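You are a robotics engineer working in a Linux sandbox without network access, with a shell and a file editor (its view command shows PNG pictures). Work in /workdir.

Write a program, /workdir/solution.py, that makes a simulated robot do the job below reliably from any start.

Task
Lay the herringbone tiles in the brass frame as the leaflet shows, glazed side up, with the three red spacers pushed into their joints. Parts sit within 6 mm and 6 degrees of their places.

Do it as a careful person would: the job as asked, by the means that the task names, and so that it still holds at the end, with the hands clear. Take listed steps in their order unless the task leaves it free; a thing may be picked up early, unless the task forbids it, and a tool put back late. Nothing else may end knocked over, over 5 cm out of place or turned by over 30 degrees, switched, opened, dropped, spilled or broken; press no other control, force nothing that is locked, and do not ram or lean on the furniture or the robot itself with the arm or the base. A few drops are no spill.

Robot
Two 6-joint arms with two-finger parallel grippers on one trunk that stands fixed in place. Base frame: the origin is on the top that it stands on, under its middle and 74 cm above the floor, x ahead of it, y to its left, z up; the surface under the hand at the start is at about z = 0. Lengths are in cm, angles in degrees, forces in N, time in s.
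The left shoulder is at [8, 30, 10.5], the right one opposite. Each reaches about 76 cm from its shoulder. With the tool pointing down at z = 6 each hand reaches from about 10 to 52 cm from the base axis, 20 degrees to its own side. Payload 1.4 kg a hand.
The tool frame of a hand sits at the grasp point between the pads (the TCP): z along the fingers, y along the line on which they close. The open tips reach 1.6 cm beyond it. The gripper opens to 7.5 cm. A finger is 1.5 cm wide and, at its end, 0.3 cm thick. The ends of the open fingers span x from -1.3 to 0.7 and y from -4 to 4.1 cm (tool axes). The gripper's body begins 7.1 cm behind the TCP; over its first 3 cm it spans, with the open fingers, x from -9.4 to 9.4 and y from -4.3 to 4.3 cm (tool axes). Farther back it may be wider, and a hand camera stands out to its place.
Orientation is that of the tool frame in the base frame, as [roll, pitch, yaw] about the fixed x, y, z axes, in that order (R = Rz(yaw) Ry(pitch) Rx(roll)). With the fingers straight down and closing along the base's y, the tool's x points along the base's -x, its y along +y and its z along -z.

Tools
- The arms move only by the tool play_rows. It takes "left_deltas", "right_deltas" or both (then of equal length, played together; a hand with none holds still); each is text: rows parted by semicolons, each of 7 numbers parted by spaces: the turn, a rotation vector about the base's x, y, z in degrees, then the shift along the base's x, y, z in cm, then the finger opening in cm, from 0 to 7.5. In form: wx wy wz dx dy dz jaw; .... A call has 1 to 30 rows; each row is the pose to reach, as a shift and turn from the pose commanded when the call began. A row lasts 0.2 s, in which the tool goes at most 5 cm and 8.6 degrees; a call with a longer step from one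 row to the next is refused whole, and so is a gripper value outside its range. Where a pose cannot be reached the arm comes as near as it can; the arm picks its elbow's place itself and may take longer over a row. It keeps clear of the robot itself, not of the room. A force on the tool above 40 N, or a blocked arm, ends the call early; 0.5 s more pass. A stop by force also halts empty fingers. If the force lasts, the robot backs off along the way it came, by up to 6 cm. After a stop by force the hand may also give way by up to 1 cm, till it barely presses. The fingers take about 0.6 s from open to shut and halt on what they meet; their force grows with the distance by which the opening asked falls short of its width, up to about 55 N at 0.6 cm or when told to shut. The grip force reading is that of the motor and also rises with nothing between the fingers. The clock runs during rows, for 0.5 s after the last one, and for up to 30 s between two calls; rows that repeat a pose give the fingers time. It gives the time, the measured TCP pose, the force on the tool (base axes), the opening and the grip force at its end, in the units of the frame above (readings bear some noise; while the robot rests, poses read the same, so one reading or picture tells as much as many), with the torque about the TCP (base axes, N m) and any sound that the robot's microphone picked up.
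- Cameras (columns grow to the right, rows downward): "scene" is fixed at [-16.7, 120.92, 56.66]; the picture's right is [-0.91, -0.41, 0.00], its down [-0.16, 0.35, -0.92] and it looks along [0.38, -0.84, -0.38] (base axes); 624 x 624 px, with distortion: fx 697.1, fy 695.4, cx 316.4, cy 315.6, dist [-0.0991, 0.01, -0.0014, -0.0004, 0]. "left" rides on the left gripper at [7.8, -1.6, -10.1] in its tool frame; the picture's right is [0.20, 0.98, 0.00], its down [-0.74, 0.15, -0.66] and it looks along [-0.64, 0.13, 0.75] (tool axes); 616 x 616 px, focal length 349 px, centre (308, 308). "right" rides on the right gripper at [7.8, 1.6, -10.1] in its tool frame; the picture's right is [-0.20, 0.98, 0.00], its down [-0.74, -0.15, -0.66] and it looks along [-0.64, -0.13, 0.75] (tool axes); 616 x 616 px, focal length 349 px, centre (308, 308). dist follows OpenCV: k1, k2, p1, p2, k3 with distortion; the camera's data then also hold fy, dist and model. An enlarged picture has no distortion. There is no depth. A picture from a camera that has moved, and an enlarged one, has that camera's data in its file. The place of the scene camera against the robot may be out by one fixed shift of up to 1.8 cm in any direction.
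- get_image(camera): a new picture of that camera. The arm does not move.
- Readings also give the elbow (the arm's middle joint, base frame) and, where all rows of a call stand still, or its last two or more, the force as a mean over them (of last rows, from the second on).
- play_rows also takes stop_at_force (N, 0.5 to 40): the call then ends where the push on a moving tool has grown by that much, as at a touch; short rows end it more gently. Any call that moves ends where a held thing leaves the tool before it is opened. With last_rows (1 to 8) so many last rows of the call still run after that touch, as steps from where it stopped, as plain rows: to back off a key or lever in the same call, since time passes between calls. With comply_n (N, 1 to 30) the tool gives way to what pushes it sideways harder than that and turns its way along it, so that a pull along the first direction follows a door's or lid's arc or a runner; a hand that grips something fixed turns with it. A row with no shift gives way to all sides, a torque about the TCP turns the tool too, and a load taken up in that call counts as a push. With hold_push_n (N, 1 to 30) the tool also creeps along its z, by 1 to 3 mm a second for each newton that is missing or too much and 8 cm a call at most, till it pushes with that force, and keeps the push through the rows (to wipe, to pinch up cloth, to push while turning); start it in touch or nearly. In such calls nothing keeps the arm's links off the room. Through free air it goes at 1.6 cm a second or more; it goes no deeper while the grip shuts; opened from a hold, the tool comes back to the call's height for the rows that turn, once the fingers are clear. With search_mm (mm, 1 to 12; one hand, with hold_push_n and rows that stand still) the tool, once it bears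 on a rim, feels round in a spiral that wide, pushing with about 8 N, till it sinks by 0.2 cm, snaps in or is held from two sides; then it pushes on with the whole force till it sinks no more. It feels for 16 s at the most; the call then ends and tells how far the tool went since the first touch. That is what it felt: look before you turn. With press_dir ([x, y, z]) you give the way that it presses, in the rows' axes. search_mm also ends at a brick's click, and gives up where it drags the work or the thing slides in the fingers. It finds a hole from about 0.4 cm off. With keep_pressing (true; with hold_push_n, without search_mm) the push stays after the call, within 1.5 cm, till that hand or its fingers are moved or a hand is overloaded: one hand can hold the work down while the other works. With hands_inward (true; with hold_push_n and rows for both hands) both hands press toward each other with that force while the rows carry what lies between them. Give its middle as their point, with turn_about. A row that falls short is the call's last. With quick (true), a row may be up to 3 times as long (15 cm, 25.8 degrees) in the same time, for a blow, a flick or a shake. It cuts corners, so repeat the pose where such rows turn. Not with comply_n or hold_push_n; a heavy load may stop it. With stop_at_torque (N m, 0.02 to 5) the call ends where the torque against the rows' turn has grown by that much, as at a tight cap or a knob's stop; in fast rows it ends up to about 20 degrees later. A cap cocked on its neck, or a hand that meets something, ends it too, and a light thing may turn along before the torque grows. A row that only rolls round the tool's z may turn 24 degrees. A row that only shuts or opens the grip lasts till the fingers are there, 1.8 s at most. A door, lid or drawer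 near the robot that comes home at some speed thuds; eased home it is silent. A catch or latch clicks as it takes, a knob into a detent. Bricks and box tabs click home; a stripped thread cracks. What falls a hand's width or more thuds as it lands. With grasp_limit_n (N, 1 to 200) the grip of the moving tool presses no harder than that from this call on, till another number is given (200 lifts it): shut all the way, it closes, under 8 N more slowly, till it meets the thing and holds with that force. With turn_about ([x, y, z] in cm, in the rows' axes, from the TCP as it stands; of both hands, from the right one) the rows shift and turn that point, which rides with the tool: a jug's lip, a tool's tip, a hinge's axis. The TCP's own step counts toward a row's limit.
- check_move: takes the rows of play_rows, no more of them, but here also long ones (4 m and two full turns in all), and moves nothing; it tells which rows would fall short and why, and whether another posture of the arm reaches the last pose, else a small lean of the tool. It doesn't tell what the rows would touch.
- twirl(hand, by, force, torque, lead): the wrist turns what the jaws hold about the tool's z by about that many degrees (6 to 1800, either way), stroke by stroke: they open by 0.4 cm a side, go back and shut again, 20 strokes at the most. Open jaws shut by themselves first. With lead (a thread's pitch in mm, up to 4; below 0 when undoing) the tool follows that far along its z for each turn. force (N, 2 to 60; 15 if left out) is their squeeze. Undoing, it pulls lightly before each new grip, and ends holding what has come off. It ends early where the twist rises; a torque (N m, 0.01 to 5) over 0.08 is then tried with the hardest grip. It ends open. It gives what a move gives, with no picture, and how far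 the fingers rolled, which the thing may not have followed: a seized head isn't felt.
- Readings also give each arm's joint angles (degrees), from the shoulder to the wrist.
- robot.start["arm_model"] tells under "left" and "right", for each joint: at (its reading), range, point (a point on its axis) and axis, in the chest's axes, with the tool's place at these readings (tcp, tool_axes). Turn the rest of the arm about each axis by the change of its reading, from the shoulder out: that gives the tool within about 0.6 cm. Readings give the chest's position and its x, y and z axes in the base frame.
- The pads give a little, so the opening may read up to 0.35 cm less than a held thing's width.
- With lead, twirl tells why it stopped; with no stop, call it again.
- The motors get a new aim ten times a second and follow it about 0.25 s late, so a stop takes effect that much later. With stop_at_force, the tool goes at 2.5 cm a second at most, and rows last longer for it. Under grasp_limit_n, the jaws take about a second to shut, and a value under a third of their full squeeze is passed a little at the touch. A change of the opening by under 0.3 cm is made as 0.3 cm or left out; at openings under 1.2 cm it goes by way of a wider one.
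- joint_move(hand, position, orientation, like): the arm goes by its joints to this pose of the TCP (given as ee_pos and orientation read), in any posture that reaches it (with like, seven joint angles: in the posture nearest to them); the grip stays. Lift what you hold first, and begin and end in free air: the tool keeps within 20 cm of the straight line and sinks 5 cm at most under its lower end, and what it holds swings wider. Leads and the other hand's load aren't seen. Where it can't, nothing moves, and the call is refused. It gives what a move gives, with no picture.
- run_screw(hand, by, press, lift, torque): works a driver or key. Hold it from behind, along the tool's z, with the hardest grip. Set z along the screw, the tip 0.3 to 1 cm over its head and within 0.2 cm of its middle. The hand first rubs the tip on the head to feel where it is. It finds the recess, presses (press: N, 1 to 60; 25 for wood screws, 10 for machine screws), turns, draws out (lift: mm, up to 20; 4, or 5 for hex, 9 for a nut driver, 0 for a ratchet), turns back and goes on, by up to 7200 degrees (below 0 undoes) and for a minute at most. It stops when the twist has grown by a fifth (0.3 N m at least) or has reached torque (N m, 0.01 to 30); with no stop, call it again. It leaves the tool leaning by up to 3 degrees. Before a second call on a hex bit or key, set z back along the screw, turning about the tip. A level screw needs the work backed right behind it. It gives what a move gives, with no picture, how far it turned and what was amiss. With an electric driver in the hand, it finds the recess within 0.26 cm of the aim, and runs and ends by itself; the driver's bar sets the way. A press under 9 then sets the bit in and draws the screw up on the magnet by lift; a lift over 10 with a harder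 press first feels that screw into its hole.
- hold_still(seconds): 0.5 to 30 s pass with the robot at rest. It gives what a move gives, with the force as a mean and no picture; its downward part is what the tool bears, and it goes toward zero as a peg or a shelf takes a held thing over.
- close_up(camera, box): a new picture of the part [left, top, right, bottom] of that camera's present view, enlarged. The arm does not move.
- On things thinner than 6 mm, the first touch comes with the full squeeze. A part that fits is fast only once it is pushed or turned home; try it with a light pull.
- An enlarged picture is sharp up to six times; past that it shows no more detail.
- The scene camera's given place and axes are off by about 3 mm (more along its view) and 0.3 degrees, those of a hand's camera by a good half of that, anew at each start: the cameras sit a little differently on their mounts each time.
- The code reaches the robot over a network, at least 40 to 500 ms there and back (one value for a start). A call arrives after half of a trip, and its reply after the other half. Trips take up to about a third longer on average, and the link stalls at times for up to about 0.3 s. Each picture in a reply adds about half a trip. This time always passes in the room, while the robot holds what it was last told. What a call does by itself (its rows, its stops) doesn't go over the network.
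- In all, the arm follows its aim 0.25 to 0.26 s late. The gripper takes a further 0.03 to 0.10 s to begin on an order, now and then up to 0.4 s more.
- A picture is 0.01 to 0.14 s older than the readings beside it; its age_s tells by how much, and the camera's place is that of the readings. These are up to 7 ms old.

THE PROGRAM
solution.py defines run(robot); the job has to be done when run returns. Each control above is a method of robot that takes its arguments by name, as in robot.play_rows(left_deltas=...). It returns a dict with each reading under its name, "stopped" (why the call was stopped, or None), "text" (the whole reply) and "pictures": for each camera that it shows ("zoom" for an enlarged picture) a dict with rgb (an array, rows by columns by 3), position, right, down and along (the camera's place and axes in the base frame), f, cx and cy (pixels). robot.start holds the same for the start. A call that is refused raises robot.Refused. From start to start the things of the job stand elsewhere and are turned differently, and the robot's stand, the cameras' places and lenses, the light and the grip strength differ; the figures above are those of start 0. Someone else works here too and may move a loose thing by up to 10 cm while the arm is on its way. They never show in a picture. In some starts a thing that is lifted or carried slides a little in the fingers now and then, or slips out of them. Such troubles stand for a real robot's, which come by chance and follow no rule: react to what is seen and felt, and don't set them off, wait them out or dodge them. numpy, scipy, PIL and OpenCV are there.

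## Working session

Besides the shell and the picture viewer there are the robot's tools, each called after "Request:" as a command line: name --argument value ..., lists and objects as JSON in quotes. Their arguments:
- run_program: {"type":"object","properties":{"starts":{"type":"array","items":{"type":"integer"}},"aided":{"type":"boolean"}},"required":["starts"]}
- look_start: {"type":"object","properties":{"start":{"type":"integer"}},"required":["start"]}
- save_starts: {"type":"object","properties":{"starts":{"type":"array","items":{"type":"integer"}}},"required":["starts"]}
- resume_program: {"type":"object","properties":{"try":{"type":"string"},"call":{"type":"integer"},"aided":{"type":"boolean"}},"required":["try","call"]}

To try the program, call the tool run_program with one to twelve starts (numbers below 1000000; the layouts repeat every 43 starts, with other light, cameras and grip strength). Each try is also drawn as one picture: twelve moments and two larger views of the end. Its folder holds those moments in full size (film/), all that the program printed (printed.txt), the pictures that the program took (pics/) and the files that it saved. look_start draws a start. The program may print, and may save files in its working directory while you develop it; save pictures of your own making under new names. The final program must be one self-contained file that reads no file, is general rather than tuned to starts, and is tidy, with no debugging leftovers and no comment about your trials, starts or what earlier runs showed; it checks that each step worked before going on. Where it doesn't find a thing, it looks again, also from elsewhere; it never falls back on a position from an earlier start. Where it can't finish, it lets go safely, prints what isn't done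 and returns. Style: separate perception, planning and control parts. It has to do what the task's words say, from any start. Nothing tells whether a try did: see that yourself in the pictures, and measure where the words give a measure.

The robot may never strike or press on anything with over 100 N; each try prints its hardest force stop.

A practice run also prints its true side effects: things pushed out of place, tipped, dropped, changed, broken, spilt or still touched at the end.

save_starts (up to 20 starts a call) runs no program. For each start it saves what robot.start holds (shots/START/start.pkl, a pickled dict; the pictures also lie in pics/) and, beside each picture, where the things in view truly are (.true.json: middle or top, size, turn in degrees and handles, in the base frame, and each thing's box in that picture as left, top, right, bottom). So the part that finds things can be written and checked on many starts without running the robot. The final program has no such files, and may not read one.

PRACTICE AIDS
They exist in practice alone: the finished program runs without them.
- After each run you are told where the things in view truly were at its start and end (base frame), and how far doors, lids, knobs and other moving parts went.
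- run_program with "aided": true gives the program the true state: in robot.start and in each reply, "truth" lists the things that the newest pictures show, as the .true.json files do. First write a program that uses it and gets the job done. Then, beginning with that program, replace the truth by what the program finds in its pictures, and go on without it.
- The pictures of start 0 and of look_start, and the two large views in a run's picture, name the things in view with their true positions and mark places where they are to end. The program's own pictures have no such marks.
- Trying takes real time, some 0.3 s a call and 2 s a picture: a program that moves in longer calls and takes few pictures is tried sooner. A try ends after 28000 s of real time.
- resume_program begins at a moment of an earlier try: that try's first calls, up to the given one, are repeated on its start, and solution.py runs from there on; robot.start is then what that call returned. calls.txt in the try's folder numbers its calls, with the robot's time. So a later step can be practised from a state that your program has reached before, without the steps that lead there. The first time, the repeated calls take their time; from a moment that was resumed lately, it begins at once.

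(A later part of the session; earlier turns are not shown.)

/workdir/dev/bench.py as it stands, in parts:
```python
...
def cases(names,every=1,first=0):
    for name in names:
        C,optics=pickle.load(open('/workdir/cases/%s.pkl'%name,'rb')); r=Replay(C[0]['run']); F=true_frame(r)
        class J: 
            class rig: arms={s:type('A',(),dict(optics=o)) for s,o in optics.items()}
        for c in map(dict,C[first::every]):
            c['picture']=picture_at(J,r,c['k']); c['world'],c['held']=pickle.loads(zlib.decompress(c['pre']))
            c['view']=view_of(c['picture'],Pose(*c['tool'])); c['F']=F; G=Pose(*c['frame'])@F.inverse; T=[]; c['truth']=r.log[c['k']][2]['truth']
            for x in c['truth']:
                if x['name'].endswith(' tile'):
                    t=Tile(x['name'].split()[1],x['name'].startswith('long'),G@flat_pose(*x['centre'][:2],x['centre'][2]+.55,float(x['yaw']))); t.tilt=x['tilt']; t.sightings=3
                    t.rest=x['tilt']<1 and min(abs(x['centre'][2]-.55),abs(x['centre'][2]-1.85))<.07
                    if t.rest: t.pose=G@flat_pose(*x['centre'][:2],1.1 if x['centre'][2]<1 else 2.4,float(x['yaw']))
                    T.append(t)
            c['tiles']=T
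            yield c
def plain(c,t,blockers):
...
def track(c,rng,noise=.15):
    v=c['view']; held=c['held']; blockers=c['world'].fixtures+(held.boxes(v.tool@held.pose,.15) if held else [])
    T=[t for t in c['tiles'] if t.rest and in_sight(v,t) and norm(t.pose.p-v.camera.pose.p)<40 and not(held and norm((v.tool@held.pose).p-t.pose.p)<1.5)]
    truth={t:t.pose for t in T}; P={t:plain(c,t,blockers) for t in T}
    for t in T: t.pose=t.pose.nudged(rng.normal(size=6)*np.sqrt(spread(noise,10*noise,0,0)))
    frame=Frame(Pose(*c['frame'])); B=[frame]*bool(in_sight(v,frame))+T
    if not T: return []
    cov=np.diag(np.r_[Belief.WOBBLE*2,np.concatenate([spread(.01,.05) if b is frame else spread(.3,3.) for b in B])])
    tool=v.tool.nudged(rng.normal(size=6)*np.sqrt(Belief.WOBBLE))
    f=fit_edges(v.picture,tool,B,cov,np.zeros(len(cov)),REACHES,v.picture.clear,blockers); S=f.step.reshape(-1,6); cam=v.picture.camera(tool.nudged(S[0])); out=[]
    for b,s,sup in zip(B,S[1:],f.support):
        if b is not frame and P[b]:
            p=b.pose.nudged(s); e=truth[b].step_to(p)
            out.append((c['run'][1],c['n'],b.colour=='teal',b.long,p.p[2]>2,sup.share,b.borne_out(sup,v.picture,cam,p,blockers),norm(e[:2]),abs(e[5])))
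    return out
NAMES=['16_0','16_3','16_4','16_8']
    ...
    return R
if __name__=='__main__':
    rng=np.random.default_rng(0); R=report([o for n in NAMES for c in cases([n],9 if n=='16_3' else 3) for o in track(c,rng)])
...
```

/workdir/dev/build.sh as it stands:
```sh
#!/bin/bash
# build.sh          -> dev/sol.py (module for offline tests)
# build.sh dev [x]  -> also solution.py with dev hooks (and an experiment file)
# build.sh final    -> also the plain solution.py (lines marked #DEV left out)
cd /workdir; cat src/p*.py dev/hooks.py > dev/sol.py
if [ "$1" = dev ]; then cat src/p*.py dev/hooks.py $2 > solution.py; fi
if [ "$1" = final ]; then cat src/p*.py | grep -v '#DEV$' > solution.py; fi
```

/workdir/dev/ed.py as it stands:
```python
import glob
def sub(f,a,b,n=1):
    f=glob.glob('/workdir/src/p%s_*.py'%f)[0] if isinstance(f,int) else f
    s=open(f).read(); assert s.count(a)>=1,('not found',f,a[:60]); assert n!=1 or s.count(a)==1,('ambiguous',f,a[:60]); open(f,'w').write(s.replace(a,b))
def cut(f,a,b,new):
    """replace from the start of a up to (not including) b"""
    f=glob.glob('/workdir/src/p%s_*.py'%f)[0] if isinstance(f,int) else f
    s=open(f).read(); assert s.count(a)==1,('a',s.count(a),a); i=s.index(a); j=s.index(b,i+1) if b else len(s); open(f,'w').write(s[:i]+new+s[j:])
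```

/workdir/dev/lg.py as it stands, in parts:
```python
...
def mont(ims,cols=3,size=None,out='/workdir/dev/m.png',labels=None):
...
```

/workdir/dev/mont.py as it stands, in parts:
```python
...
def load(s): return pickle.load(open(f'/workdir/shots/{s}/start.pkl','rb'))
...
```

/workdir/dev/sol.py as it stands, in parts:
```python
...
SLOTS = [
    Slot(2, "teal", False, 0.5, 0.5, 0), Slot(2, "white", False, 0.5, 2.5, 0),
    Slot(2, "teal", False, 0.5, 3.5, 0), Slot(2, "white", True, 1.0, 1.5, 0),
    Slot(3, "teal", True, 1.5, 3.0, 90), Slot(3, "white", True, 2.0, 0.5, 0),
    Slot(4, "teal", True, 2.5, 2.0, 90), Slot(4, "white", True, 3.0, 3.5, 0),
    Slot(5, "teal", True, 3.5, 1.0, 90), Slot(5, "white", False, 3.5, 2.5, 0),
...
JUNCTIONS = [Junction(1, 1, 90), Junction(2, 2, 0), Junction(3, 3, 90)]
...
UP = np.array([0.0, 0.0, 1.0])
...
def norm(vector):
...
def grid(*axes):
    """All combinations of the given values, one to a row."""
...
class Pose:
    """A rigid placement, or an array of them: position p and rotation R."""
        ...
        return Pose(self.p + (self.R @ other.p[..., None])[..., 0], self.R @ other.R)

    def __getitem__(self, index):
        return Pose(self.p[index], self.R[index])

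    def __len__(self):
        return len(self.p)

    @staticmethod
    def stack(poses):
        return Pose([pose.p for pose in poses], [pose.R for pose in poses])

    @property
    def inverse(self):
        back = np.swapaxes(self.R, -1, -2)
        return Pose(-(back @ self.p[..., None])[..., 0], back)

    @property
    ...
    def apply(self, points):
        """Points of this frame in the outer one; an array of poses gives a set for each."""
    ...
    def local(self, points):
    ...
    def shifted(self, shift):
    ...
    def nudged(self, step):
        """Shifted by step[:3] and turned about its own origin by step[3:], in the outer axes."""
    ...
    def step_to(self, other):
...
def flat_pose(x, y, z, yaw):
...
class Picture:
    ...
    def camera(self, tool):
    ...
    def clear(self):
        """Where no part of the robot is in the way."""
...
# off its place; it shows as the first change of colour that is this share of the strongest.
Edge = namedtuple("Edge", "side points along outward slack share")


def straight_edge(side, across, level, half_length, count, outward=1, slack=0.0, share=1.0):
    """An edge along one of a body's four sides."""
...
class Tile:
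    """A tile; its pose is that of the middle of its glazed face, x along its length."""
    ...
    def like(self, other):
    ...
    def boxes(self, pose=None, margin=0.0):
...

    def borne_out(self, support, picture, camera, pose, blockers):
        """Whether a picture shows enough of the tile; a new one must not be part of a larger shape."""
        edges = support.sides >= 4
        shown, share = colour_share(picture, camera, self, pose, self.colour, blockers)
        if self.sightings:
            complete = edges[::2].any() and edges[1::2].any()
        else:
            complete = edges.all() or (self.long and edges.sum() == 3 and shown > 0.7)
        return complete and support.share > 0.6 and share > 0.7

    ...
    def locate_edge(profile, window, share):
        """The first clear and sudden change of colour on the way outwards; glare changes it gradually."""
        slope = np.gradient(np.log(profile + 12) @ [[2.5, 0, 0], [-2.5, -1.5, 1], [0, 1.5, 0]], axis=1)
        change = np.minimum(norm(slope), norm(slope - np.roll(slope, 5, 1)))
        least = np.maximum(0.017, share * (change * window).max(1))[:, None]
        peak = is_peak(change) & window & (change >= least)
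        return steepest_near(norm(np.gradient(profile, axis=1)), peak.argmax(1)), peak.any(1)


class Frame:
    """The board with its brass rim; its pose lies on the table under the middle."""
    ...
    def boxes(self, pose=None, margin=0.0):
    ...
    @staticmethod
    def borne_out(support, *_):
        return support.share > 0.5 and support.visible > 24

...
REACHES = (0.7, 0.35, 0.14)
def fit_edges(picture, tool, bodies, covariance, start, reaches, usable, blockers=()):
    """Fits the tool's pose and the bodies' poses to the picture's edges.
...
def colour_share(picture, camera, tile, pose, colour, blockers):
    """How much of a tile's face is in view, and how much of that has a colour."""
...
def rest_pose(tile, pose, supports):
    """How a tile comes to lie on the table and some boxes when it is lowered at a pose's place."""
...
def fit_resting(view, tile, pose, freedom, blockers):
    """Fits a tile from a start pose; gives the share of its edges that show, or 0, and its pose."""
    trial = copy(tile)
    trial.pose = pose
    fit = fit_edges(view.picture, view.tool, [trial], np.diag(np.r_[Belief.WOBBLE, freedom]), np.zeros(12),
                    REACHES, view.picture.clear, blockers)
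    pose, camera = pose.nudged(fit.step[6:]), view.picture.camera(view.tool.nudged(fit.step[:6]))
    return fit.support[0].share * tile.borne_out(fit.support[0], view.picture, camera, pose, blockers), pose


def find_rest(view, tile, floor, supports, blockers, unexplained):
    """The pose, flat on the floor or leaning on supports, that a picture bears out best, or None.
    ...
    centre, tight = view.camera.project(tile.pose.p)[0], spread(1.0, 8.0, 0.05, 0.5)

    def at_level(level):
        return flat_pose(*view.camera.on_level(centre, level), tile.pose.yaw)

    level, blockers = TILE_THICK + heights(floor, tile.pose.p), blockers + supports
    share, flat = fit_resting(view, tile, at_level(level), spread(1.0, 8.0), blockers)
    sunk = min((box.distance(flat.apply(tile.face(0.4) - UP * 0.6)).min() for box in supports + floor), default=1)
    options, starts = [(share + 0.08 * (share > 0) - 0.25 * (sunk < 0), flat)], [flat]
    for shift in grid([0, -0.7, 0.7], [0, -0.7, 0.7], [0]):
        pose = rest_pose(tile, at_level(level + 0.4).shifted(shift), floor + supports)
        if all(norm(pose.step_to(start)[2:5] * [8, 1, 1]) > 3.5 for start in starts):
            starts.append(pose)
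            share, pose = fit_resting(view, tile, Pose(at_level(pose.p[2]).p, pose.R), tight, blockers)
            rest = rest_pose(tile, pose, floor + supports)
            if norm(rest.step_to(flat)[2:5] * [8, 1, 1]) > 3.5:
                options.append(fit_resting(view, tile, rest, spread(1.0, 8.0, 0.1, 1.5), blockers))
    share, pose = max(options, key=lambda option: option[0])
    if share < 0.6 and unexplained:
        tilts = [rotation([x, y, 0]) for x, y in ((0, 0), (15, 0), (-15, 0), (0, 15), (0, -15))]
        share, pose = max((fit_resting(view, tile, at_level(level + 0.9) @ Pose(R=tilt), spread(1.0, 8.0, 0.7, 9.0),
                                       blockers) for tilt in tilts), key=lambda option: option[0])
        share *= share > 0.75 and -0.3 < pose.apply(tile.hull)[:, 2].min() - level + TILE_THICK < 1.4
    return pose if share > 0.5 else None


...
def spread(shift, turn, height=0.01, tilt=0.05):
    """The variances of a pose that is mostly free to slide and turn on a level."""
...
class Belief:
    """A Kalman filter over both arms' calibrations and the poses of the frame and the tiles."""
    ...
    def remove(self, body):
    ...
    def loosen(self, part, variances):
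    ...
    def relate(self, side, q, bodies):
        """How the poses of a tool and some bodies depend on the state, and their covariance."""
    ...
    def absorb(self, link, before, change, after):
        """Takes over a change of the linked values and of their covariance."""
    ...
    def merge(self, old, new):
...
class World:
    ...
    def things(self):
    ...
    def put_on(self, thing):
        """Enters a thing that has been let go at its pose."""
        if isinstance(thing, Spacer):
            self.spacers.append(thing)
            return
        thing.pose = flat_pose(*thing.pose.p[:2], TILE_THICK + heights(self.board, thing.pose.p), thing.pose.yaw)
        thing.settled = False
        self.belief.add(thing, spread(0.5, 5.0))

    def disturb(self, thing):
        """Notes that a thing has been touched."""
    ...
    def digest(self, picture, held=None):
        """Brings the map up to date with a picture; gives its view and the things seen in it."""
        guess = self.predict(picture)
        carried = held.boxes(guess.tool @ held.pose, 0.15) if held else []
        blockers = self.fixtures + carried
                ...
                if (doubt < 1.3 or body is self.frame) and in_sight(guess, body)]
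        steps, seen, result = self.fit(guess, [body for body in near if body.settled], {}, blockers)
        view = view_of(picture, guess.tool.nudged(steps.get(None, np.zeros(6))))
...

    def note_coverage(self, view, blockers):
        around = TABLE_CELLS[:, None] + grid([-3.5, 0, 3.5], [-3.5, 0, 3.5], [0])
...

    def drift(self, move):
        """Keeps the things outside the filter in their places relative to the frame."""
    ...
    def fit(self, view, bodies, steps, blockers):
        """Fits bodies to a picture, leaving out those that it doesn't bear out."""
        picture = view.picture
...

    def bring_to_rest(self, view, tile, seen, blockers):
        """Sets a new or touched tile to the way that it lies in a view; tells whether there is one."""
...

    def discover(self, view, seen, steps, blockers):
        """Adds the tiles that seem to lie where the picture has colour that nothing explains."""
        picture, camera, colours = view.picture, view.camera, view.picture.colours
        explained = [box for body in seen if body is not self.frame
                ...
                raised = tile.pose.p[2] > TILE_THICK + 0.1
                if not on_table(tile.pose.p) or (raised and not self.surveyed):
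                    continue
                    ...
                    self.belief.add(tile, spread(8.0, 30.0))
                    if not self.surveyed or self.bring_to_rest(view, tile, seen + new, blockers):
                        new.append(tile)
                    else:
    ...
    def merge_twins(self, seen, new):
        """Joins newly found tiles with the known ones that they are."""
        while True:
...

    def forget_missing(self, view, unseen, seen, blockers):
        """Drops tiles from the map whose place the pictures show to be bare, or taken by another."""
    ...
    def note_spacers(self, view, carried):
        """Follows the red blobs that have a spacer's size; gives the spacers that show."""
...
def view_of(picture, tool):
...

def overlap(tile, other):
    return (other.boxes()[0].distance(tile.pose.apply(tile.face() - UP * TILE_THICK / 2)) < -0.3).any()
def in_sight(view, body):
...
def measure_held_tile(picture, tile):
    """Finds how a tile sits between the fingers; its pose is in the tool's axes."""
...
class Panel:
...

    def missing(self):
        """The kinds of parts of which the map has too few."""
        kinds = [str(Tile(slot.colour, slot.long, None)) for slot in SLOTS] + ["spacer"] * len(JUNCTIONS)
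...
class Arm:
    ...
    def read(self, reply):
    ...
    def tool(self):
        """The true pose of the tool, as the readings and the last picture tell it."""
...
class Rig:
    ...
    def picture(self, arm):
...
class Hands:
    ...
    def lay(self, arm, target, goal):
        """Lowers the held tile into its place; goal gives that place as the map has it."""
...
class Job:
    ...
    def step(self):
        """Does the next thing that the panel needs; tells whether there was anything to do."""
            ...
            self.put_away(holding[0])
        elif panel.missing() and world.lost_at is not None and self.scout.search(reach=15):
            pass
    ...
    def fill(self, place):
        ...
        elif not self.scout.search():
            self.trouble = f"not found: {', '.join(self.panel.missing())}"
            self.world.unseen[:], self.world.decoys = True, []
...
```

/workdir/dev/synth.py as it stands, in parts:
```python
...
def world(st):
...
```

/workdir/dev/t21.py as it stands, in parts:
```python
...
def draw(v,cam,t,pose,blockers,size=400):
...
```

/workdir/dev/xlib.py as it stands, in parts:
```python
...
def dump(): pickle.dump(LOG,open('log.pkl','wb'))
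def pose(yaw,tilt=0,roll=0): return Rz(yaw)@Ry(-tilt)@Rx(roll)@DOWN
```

View /workdir/dev/m.png

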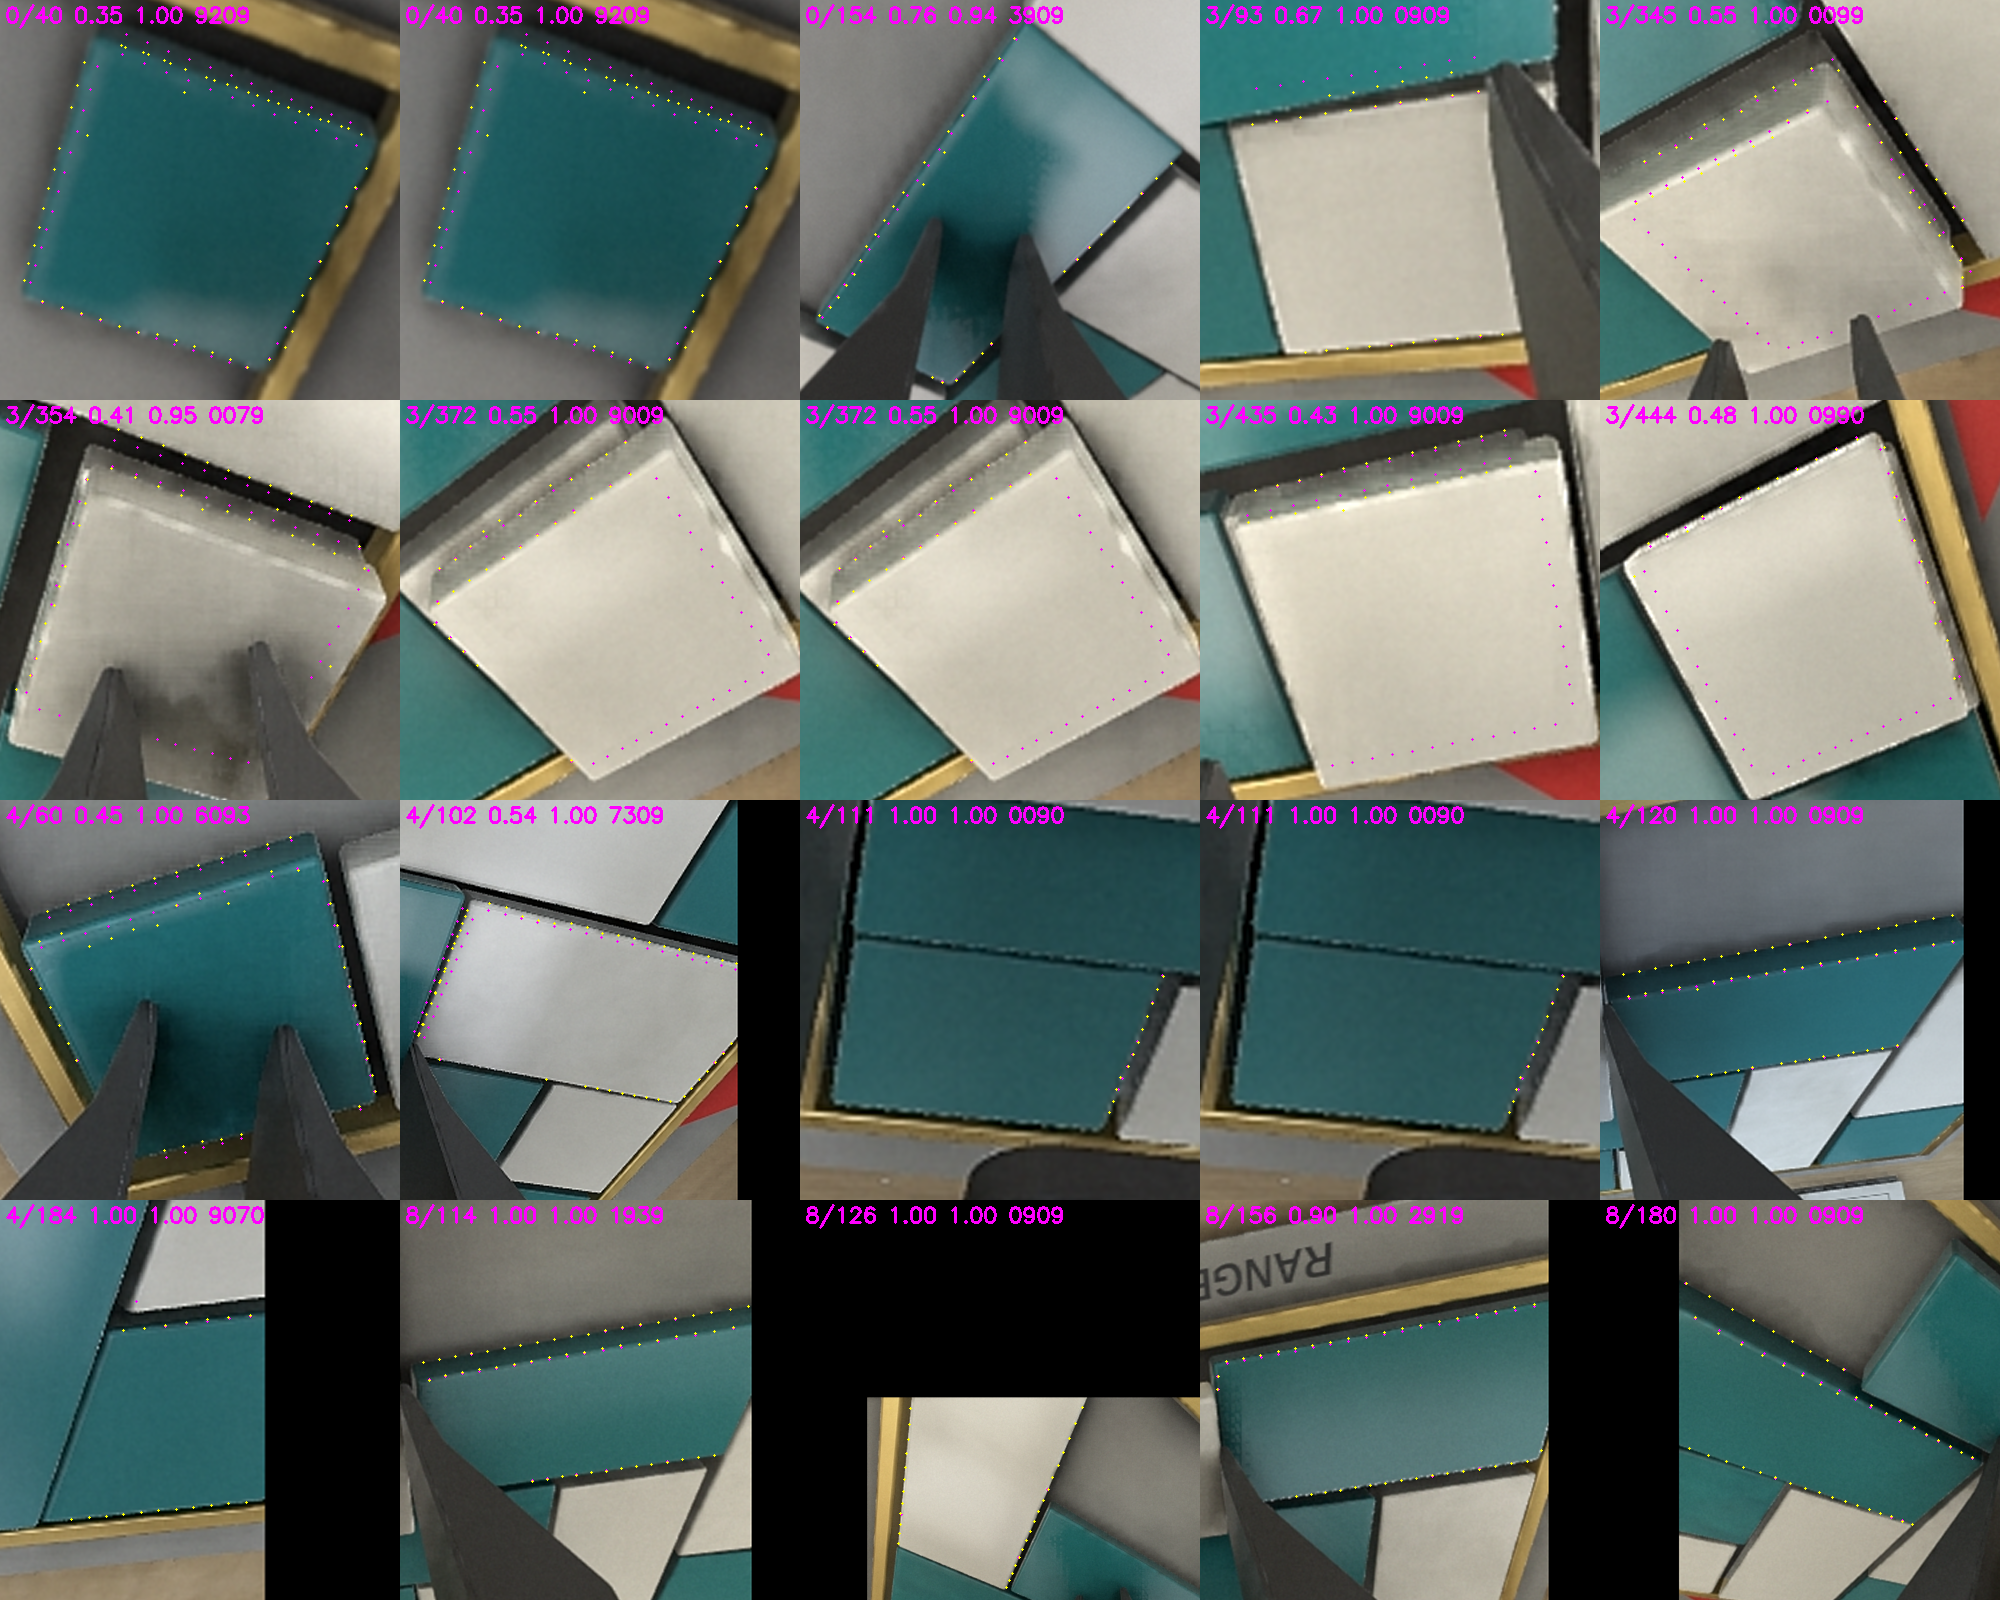

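```bash
cd /workdir/dev; export OMP_NUM_THREADS=1; cat > e2.py <<'E'
from ed import *
sub(2,'''        slope = np.gradient(np.log(profile + 12) @ [[2.5, 0, 0], [-2.5, -1.5, 1], [0, 1.5, 0]], axis=1)
''','''        slope = np.gradient(profile @ [[2.5, 0, 0], [-2.5, -1.5, 1], [0, 1.5, 0]], axis=1)
''')
sub(2,'np.maximum(0.017, share *','np.maximum(2.5, share *')
E
python e2.py; ./build.sh
cat >> bench.py <<'E'
def true_view(c):
    """the view with the tool refitted to the true tiles"""
    v=c['view']; held=c['held']; blockers=c['world'].fixtures+(held.boxes(v.tool@held.pose,.15) if held else [])
    T=[t for t in c['tiles'] if t.rest and in_sight(v,t) and norm(t.pose.p-v.camera.pose.p)<40 and not(held and norm((v.tool@held.pose).p-t.pose.p)<1.5)]
    frame=Frame(Pose(*c['frame'])); B=[frame]*bool(in_sight(v,frame))+T
    if not B: return v,blockers
    cov=np.diag(np.r_[Belief.WOBBLE*9,np.concatenate([spread(.03,.2) if b is frame else spread(.05,.6) for b in B])])
    f=fit_edges(v.picture,v.tool,B,cov,np.zeros(len(cov)),REACHES,v.picture.clear,blockers)
    return view_of(v.picture,v.tool.nudged(f.step[:6])),blockers
E
python - <<'E'
s=open('bench.py').read(); i=s.index("if __name__=="); j=s.index("def true_view"); open('bench.py','w').write(s[:i]+s[j:])
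E
cat > b3.py <<'E'
from bench import *
import sol
rec=[]; old=sol.fit_resting
def fr(*a):
    s,p=old(*a); rec.append((s,p.tilt,p.p[2])); return s,p
sol.fit_resting=fr
rng=np.random.default_rng(0); OUT=[]
for n in sys.argv[1:]:
    for i,c in enumerate(cases([n])):
        if c['held']: continue
        F=Frame(Pose(*c['frame'])); v=c['view']
        T=[t for t in c['tiles'] if np.abs(F.pose.local(t.pose.p)[:2]).max()<13 and in_sight(v,t) and norm(t.pose.p-v.tool.p)<9 and plain(c,t,[])]
        T=[t for t in T if not t.rest]+[t for t in T if t.rest][:1]*(i%2==0)
        if not T: continue
        v,blockers=true_view(c)
        for t in T:
            sup=[b for o in c['tiles'] if o is not t and o.rest for b in o.boxes()]+F.boxes()[:4]
            u=Tile(t.colour,t.long,flat_pose(*(t.pose.p[:2]+rng.normal(size=2)*.15),2.4,t.pose.yaw+rng.normal()*1.5)); u.sightings=3
            rec.clear(); p=find_rest(v,u,F.boxes()[-1:],sup,blockers,True)
            OUT.append((c['run'][1],c['n'],t.long,t.colour=='teal',t.tilt,t.pose.p[2],None if p is None else (p.tilt,p.p[2],norm((p.p-t.pose.p)[:2])),list(rec)))
pickle.dump(OUT,open('b3_%s.pkl'%sys.argv[1],'wb'))
E
(python b3.py 16_0 16_4 16_8 & python b3.py 16_3; wait) ; cat > b3r.py <<'E'
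import pickle,glob,numpy as np
O=[o for f in glob.glob('b3_*.pkl') for o in pickle.load(open(f,'rb'))]
flat=[o for o in O if o[4]<1 and o[5]<2.5]; lean=[o for o in O if not(o[4]<1 and o[5]<2.5)]
print(len(flat),len(lean))
def line(o): return '%d/%d %s%s true %.0f %.2f -> %s | '%(o[0],o[1],'L' if o[2] else 'S','t' if o[3] else 'w',o[4],o[5],o[6] and np.round(o[6],2))+' '.join('%.2f(%.0f)'%(r[0],r[1]) for r in o[7] if r[0]>0 or r is o[7][0])
bad=[o for o in flat if o[6] is None or o[6][0]>1 or o[6][1]>2.55]
print('flat wrong',len(bad)); print('\n'.join(map(line,bad[:25])))
bad=[o for o in lean if o[6] is None or abs(o[6][0]-o[4])>3 or abs(o[6][1]-o[5])>.25]
print('lean wrong',len(bad)); print('\n'.join(map(line,bad[::max(1,len(bad)//20)])))
good=[o for o in lean if o not in bad]; print('lean good: flat share',np.percentile([o[7][0][0] for o in good],[50,90,100]),'best',np.percentile([max(r[0] for r in o[7]) for o in good],[0,10,50]))
print('flat share',np.percentile([o[7][0][0] for o in flat],[2,10,50]))
E
python b3r.py
```

```text
346 104
flat wrong 6
3/163 Lw true 0 2.33 -> [5.45 3.12 0.71] | 0.83(0) 0.92(5) 0.92(4) 0.97(5) 0.62(8) 0.92(4) 0.96(13) 0.84(3) 0.64(7)
3/233 Lt true 0 2.31 -> [2.48 2.35 0.16] | 0.00(0) 1.00(2)
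3/347 St true 0 2.29 -> [4.21 2.88 0.48] | 0.00(0) 0.66(6) 0.65(8) 0.76(4) 0.67(3) 0.73(7)
3/365 Sw true 0 2.29 -> None | 0.00(0) 0.80(0) 0.61(11) 0.75(2) 0.61(3) 0.75(3) 0.77(2) 0.75(3)
3/437 Sw true 0 2.29 -> None | 0.00(0) 0.84(3) 0.82(3) 0.86(3) 0.82(3) 0.82(3)
3/443 Sw true 0 2.29 -> [0.3  3.51 0.44] | 0.00(0) 0.82(0) 0.82(0) 0.82(0) 0.84(0) 0.80(0) 0.84(1)
lean wrong 13
3/117 Lt true 6 2.79 -> [0.   2.34 0.17] | 0.70(0) 0.92(5) 0.68(6)
3/118 Lt true 6 2.79 -> [0.   2.34 0.17] | 0.69(0) 0.97(5) 0.67(6) 0.83(2)
3/120 Lt true 6 2.79 -> [0.   2.34 0.22] | 0.68(0) 0.96(5) 0.70(7) 0.60(13)
3/121 Lt true 6 2.79 -> [0.   2.34 0.21] | 0.71(0) 0.96(5) 0.72(7) 0.60(13) 0.78(2)
3/126 Lt true 6 2.79 -> [0.   2.34 0.22] | 0.65(0) 0.99(5) 0.73(6)
3/128 Lt true 6 2.79 -> [0.   2.34 0.21] | 0.68(0) 0.97(5) 0.71(7)
3/131 Lt true 6 2.79 -> [0.   2.34 0.25] | 0.70(0) 0.99(5) 0.72(7) 0.62(11) 0.81(2)
3/133 Lt true 6 2.79 -> [0.   2.34 0.24] | 0.69(0) 0.97(5) 0.74(7) 0.85(2)
3/134 Lt true 6 2.79 -> [0.   2.34 0.22] | 0.68(0) 0.99(5) 0.72(6) 0.86(2)
3/345 Sw true 0 3.34 -> None | 0.00(0) 0.69(7)
3/370 Sw true 0 3.34 -> None | 0.00(0) 0.63(18) 0.75(4)
3/374 Sw true 0 3.34 -> None | 0.00(0)
3/446 Sw true 0 3.34 -> [8.91 3.62 0.8 ] | 0.64(0) 0.81(7) 0.89(9) 0.81(2)
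lean good: flat share [0.64516129 0.72972973 0.96      ] best [0.64150943 0.78181818 0.95833333]
flat share [0.67971014 0.83803279 0.98095065]
```

```bash
cd /workdir/dev; export OMP_NUM_THREADS=1; cat > e3.py <<'E'
from ed import *
cut(2,'''    def borne_out(self, support, picture, camera, pose, blockers):''','''    @staticmethod
    def locate_edge(profile, window, share)''','''    def judge(self, support, picture, camera, pose, blockers):
        """What a picture says of the tile at a pose; a new one must not be part of a larger shape."""
        edges = support.sides >= 4
        shown, share = colour_share(picture, camera, self, pose, self.colour, blockers)
        if self.sightings:
            complete = edges[::2].any() and edges[1::2].any()
        else:
            complete = edges.all() or (self.long and edges.sum() == 3 and shown > 0.7)
        agrees = support.share > 0.6 and share > 0.7
        return Verdict(agrees and (complete or (self.sightings and self.settled and edges.any())), agrees and complete)

''')
cut(2,'''    def borne_out(support, *_):''','''    @staticmethod
    def locate_edge(profile, window, _)''','''    def judge(support, *_):
        agrees = support.share > 0.5 and support.visible > 24
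        return Verdict(agrees, agrees)

''')
sub(2,'''Edge = namedtuple("Edge", "side points along outward slack share")
''','''Edge = namedtuple("Edge", "side points along outward slack share")
# Whether a picture agrees with a body's pose, and whether it shows enough edges to pin it down.
Verdict = namedtuple("Verdict", "agrees pinned")
''')
sub(2,'''    return fit.support[0].share * tile.borne_out(fit.support[0], view.picture, camera, pose, blockers), pose''',
'''    return fit.support[0].share * tile.judge(fit.support[0], view.picture, camera, pose, blockers).pinned, pose''')
cut(2,'''    options, starts = [(share + 0.08''','''    share, pose = max(options, key''','''    options, starts = [(share + 0.1 * (share > 0) - 0.25 * (sunk < 0), flat)], [flat]
    for shift in grid([0, -0.7, 0.7], [0, -0.7, 0.7], [0]) if options[0][0] < 0.98 else []:
        pose = rest_pose(tile, at_level(level + 0.4).shifted(shift), floor + supports)
        if all(norm(pose.step_to(start)[2:5] * [8, 1, 1]) > 3.5 for start in starts):
            starts.append(pose)
            share, pose = fit_resting(view, tile, Pose(at_level(pose.p[2]).p, pose.R), tight, blockers)
            rest = rest_pose(tile, pose, floor + supports)
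            if norm(rest.step_to(flat)[2:5] * [8, 1, 1]) > 3.5:
                options += [(share, pose), fit_resting(view, tile, rest, spread(1.0, 8.0, 0.1, 1.5), blockers)]
''')
cut(5,'''        steps, seen, result = self.fit(guess, [body for body in near''','''    def note_coverage''','''        steps, fitted, pinned, result = self.fit(guess, [body for body in near if body.settled], {}, blockers)
        view = view_of(picture, guess.tool.nudged(steps.get(None, np.zeros(6))))
        fresh = [tile for tile in near if not tile.settled and self.bring_to_rest(view, tile, fitted, blockers)]
        astray = [tile for tile in near if tile not in fitted + fresh + [self.frame] and not stays(view, tile, blockers)]
        wanted = too_few([tile for tile in self.tiles if tile not in astray] + [held])
        new = self.discover(view, fitted + fresh, steps, blockers, wanted)
        if fresh + new:
            steps, fitted, pinned, result = self.fit(guess, fitted + fresh + new, steps, blockers)
        view = view_of(picture, guess.tool.nudged(steps.get(None, np.zeros(6))))
        before = self.frame.pose if self.frame else None
        if result:
            self.belief.absorb(*result)
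        for tile in new:
            if tile not in fitted:
                self.belief.remove(tile)
        twins = self.merge_twins(fitted, [tile for tile in new if tile in fitted])
        fitted, seen = ([twins.get(body, body) for body in group] for group in (fitted, pinned))
        for body in seen:
            body.sightings, body.misses, body.settled = body.sightings + 1, 0, True
        self.forget_missing(view, [body for body in near if body not in fitted], fitted, blockers)
        if self.frame:
            self.note_coverage(view, blockers)
            self.drift(self.frame.pose @ before.inverse)
            seen += self.note_spacers(view, held.boxes(view.tool @ held.pose, 0.4) if held else [])
        return view, seen

''')
cut(5,'''        """Fits bodies to a picture, leaving out''','''    def bring_to_rest''','''        """Fits bodies to a picture.

        Gives their steps, those that it agrees with, those that it pins down and the filter's update.
        """
        picture = view.picture
        while bodies:
            link, covariance = self.belief.relate(picture.side, picture.q, bodies)
            start = np.concatenate([steps.get(part, np.zeros(6)) for part in [None] + bodies])
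            fit = fit_edges(picture, view.tool, bodies, covariance, start, REACHES, picture.clear, blockers)
            found = dict(zip([None] + bodies, fit.step.reshape(-1, 6)))
            camera = picture.camera(view.tool.nudged(found[None]))
            verdicts = {body: body.judge(support, picture, camera, body.pose.nudged(found[body]), blockers)
                        for body, support in zip(bodies, fit.support)}
            if all(verdict.agrees for verdict in verdicts.values()):
                pinned = [body for body in bodies if verdicts[body].pinned]
                return found, bodies, pinned, (link, covariance, fit.step, fit.covariance)
            bodies = [body for body in bodies if verdicts[body].agrees]
        return {}, [], [], None

''')
sub(5,'''    def discover(self, view, seen, steps, blockers):
        """Adds the tiles that seem to lie where the picture has colour that nothing explains."""
''','''    def discover(self, view, seen, steps, blockers, wanted):
        """Adds the tiles that seem to lie where the picture has colour that nothing explains.

        In the frame, where neighbours can look like one tile, only the wanted kinds are sought.
        """
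''')
sub(5,'''(raised and not self.surveyed):''','''(raised and not (self.surveyed and str(tile) in wanted)):''')
sub(5,'''                    if not self.surveyed or self.bring_to_rest(view, tile, seen + new, blockers):
''','''                    if not self.surveyed or (self.bring_to_rest(view, tile, seen + new, blockers) and not any(
                            old.slot and not old.like(tile) and overlap(tile, old) for old in self.tiles)):
''')
cut(5,'''        """Joins newly found tiles with''','''    def forget_missing''','''        """Joins newly found tiles with the known ones that they are; gives the known one for each."""
        twins = {}
        while True:
            pairs = [(self.belief.surprise(old, tile), old, tile) for tile in new if tile not in twins
                     for old in self.tiles if old.like(tile) and old not in [*seen, *twins.values()]]
            surprise, old, tile = min(pairs, key=lambda pair: pair[0], default=(np.inf, None, None))
            if surprise > self.SAME_TILE:
                return twins
            self.belief.merge(old, tile)
            twins[tile] = old

''')
sub(5,'''def overlap(tile, other):''','''def stays(view, tile, blockers):
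    """Whether a tile whose edges don't show may be taken to lie where it lay."""
    shown, share = colour_share(view.picture, view.camera, tile, tile.pose, tile.colour, blockers)
    return tile.settled and (shown < 0.3 or (bool(tile.slot) and share > 0.85))


def too_few(things):
    """The kinds of parts of which there are too few among some things."""
    parts = [str(Tile(slot.colour, slot.long, None)) for slot in SLOTS] + ["spacer"] * len(JUNCTIONS)
    return sorted(Counter(parts) - Counter(map(str, things)))


def overlap(tile, other):''')
cut(7,'''
    def missing(self):''',None,'')
sub('/workdir/src/pa_job.py','elif panel.missing() and','elif too_few(world.things) and')
sub('/workdir/src/pa_job.py',"join(self.panel.missing())","join(too_few(self.world.things))")
sub(5,'''        thing.settled = False
        self.belief.add''','''        thing.settled = False
        for neighbour in self.tiles:
            self.belief.loosen(neighbour, spread(0.05, 0.5) * (norm(neighbour.pose.p - thing.pose.p) < 11))
        self.belief.add''')
E
python e3.py; ./build.sh; sed -i 's/b.borne_out(sup,v.picture,cam,p,blockers)/b.judge(sup,v.picture,cam,p,blockers).agrees/' bench.py
cat > b4.py <<'E'
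from bench import *
import sol
rec=[]; old=sol.fit_edges
def fe(*a,**k):
    f=old(*a,**k); rec.append(f); return f
OUT=[]
for n in NAMES:
    for i,c in enumerate(cases([n])):
        h=c['held']
        if not isinstance(h,Tile): continue
        v,_=true_view(c); h.pose=Pose(*c['heldprior']); prior=h.pose
        T=[t for t in c['tiles'] if t.like(h)]; t=min(T,key=lambda t:norm(t.pose.p-(v.tool@h.pose).p),default=None)
        sol.fit_edges=fe; rec.clear(); ok=measure_held_tile(v.picture,h); sol.fit_edges=old
        w=v.tool@h.pose; mid=w.apply(-UP*.55)
        e=v.tool.R.T@(mid-(t.pose.p-UP*.55)) if t else np.full(3,9)
        OUT.append((c['run'][1],c['n'],h.long,h.colour=='teal',ok,len(rec),rec[-1].support[0].share,rec[0].support[0].share,*e,w.tilt,t.tilt if t else 99,w.p[2],*prior.step_to(h.pose)[[0,2,4]]))
R=np.array(OUT,float); np.save('b4.npy',R)
print(len(R),'ok',R[:,4].mean(),'first',(R[:,5]==1).mean(),'share p5',np.percentile(R[:,6],[5,20,50]))
good=R[:,4]>0; print('err med',np.median(R[good][:,8:11],0),'p95',np.percentile(np.abs(R[good][:,8:11]),95,0),'tilt',np.percentile(np.abs(R[good,11]-R[good,12]),[50,95]))
bad=(R[:,4]==0)|(R[:,5]>1)|(np.abs(R[:,11]-R[:,12])>2.5)|(norm(R[:,8:11])>.45)
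print('st n long teal ok tries share share0 ex ey ez tilt true z dx dz dpitch'); print(R[bad][:40])
E
time python b4.py
```

```text
379 ok 0.9973614775725593 first 0.9604221635883905 share p5 [0.75 0.83 0.91]
err med [ 0.01 -0.01 -0.05] p95 [0.23 0.1  0.21] tilt [0.43 1.63]
st n long teal ok tries share share0 ex ey ez tilt true z dx dz dpitch
[[  3.    46.     0.     0.     1.     1.     0.73   0.73  -0.02  -0.13  -0.61   6.39   1.     7.8    0.05  -0.11  -6.02]
 [  3.    47.     0.     0.     1.     1.     0.83   0.83   0.23   0.04  -0.16   8.92   0.     3.85   0.33  -0.03  -8.63]
 [  3.   263.     0.     0.     1.     1.     0.73   0.73   0.35   0.07  -0.21   6.31   2.     4.16   0.41  -0.1   -5.96]
 [  3.   265.     0.     0.     1.     1.     0.79   0.79   0.33   0.01  -0.15   7.04   1.     3.89   0.37  -0.13  -6.85]
 [  3.   397.     0.     0.     1.     1.     0.96   0.96  -0.07  -0.1    0.05   2.75   0.     7.16  -0.1    0.     3.21]
 [  3.   399.     0.     0.     1.     1.     0.75   0.75  -0.1   -0.07   0.06   0.5    4.     3.85   0.01  -0.01  -0.25]
 [  3.   400.     0.     0.     1.     1.     0.91   0.91  -0.05  -0.04   0.07   0.79   4.     8.26  -0.03   0.01  -0.6 ]
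 [  3.   401.     0.     0.     0.    30.     0.75   0.75  -0.12  -0.07   0.1    0.83   3.     5.37   0.     0.     0.  ]
 [  3.   404.     0.     0.     1.     2.     0.93   0.67   0.02   0.01  -0.06   1.1    1.     7.3    0.06   0.03  -0.5 ]
 [  3.   405.     0.     0.     1.     3.     0.93   0.65   0.02  -0.02  -0.01   0.45   1.     3.86   0.01  -0.02   0.31]
 [  3.   406.     0.     0.     1.     3.     0.93   0.65   0.02   0.06  -0.02   0.53   1.     3.76  -0.02   0.03  -0.29]
 [  3.   431.     0.     0.     1.     3.     0.81   0.6   -0.06  -0.06   0.01   0.68   0.     3.33  -0.08   0.04   1.03]
 [  3.   492.     1.     1.     1.     1.     0.95   0.95  -0.16  -0.43  -1.45   1.33   3.     6.78  -0.07   0.03  -0.25]
 [  3.   493.     1.     1.     1.     1.     0.96   0.96  -0.14  -0.41  -1.49   0.59   3.     6.81   0.01  -0.02   0.1 ]
 [  3.   494.     1.     1.     1.     1.     0.97   0.97   0.13  -0.35  -0.33   1.62   2.     5.07  -0.01  -0.03  -0.12]
 [  3.   511.     0.     0.     1.     1.     0.87   0.87   0.23  -0.05  -0.49   9.36   9.     3.51  -0.32   0.03   8.68]
 [  4.    28.     0.     0.     1.     3.     0.86   0.6    0.17   0.    -0.23   0.96   1.     4.12   0.01  -0.02  -0.46]
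 [  4.    29.     0.     0.     1.     3.     0.92   0.67  -0.01  -0.01  -0.09   0.91   1.     3.51   0.    -0.    -0.06]
 [  4.    30.     0.     0.     1.     3.     0.9    0.6    0.16   0.05  -0.19   0.76   0.     3.88   0.01  -0.01   0.48]
 [  4.    45.     0.     1.     1.     3.     0.93   0.55  -0.14  -0.08   0.08   0.96   1.     6.82   0.    -0.02   0.61]
 [  4.    81.     1.     1.     1.     3.     0.95   0.66  -0.     0.06   0.     0.83   1.     7.3   -0.09  -0.01   0.25]
 [  4.   114.     1.     0.     1.     5.     0.97   0.73   0.09  -0.06  -0.19   0.15   0.     8.11  -0.34   0.93  19.5 ]
 [  8.   186.     0.     0.     1.     1.     0.72   0.72   0.39   0.13  -0.25   7.12   1.     4.31   0.37  -0.16  -6.23]
 [  8.   187.     0.     0.     1.     2.     0.73   0.68   0.51   0.06  -0.34   6.9    0.     8.51   0.03  -0.03  -0.24]
 [  8.   195.     0.     0.     1.     5.     0.78   0.55   0.01  -0.    -0.02   8.27   9.     3.79  -0.4    0.07   8.17]
 [  8.   197.     0.     0.     1.     5.     0.87   0.55  -0.    -0.05   0.01   8.32   9.     3.06  -0.48   0.16   7.94]
 [  8.   199.     0.     0.     1.     5.     0.87   0.57   0.02  -0.03   0.02   8.21   8.     3.15  -0.51   0.19   8.19]]
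real	1m1.643s
user	0m59.684s
sys	0m1.039s
```

```bash
cd /workdir/dev; export OMP_NUM_THREADS=1; cat > t22.py <<'E'
from t21 import *
import sol
Tile.locate_edge=sol.Tile.locate_edge
W=[];L=[]
for n,ks in (('16_3',(46,47,263,405)),('16_4',(28,45)),('16_8',(186,195))):
    C,_=pickle.load(open('/workdir/cases/%s.pkl'%n,'rb'))
    for k in ks:
        c=next(cases([n],1,[x['n'] for x in C].index(k))); h=c['held']; h.pose=Pose(*c['heldprior']); v=c['view']
        cov=np.diag(np.r_[[1e-3]*6,.6,.08,.3,1.5,6.,1.5]**2)
        f=fit_edges(v.picture,Pose(),[h],cov,np.zeros(12),(.6,.3,.16,.1),True)
        v.picture.clear=np.ones_like(v.picture.clear)
        W.append(draw(v,v.picture.camera(Pose()),h,h.pose.nudged(f.step[6:]),[],450)); L.append('%s/%d %.2f p%.0f'%(n,k,f.support[0].share,f.step[10]))
mont(W,4,labels=L)
E
python t22.py
```

```text
Traceback (most recent call last):
  File "/workdir/dev/t22.py", line 10, in <module>
    f=fit_edges(v.picture,Pose(),[h],cov,np.zeros(12),(.6,.3,.16,.1),True)
  File "/workdir/dev/sol.py", line 745, in fit_edges
    matches = [match_edges(picture, picture.camera(hand), body, pose, reach,
               ~~~~~~~~~~~^^^^^^^^^^^^^^^^^^^^^^^^^^^^^^^^^^^^^^^^^^^^^^^^^^
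  File "/workdir/dev/sol.py", line 703, in match_edges
    index, found = body.locate_edge(sample(picture.rgb, probes).mean(1), np.abs(offsets) < span[:, None], edge.share)
                   ~~~~~~~~~~~~~~~~^^^^^^^^^^^^^^^^^^^^^^^^^^^^^^^^^^^^^^^^^^^^^^^^^^^^^^^^^^^^^^^^^^^^^^^^^^^^^^^^^^
TypeError: variant.<locals>.le() takes 3 positional arguments but 4 were given
```

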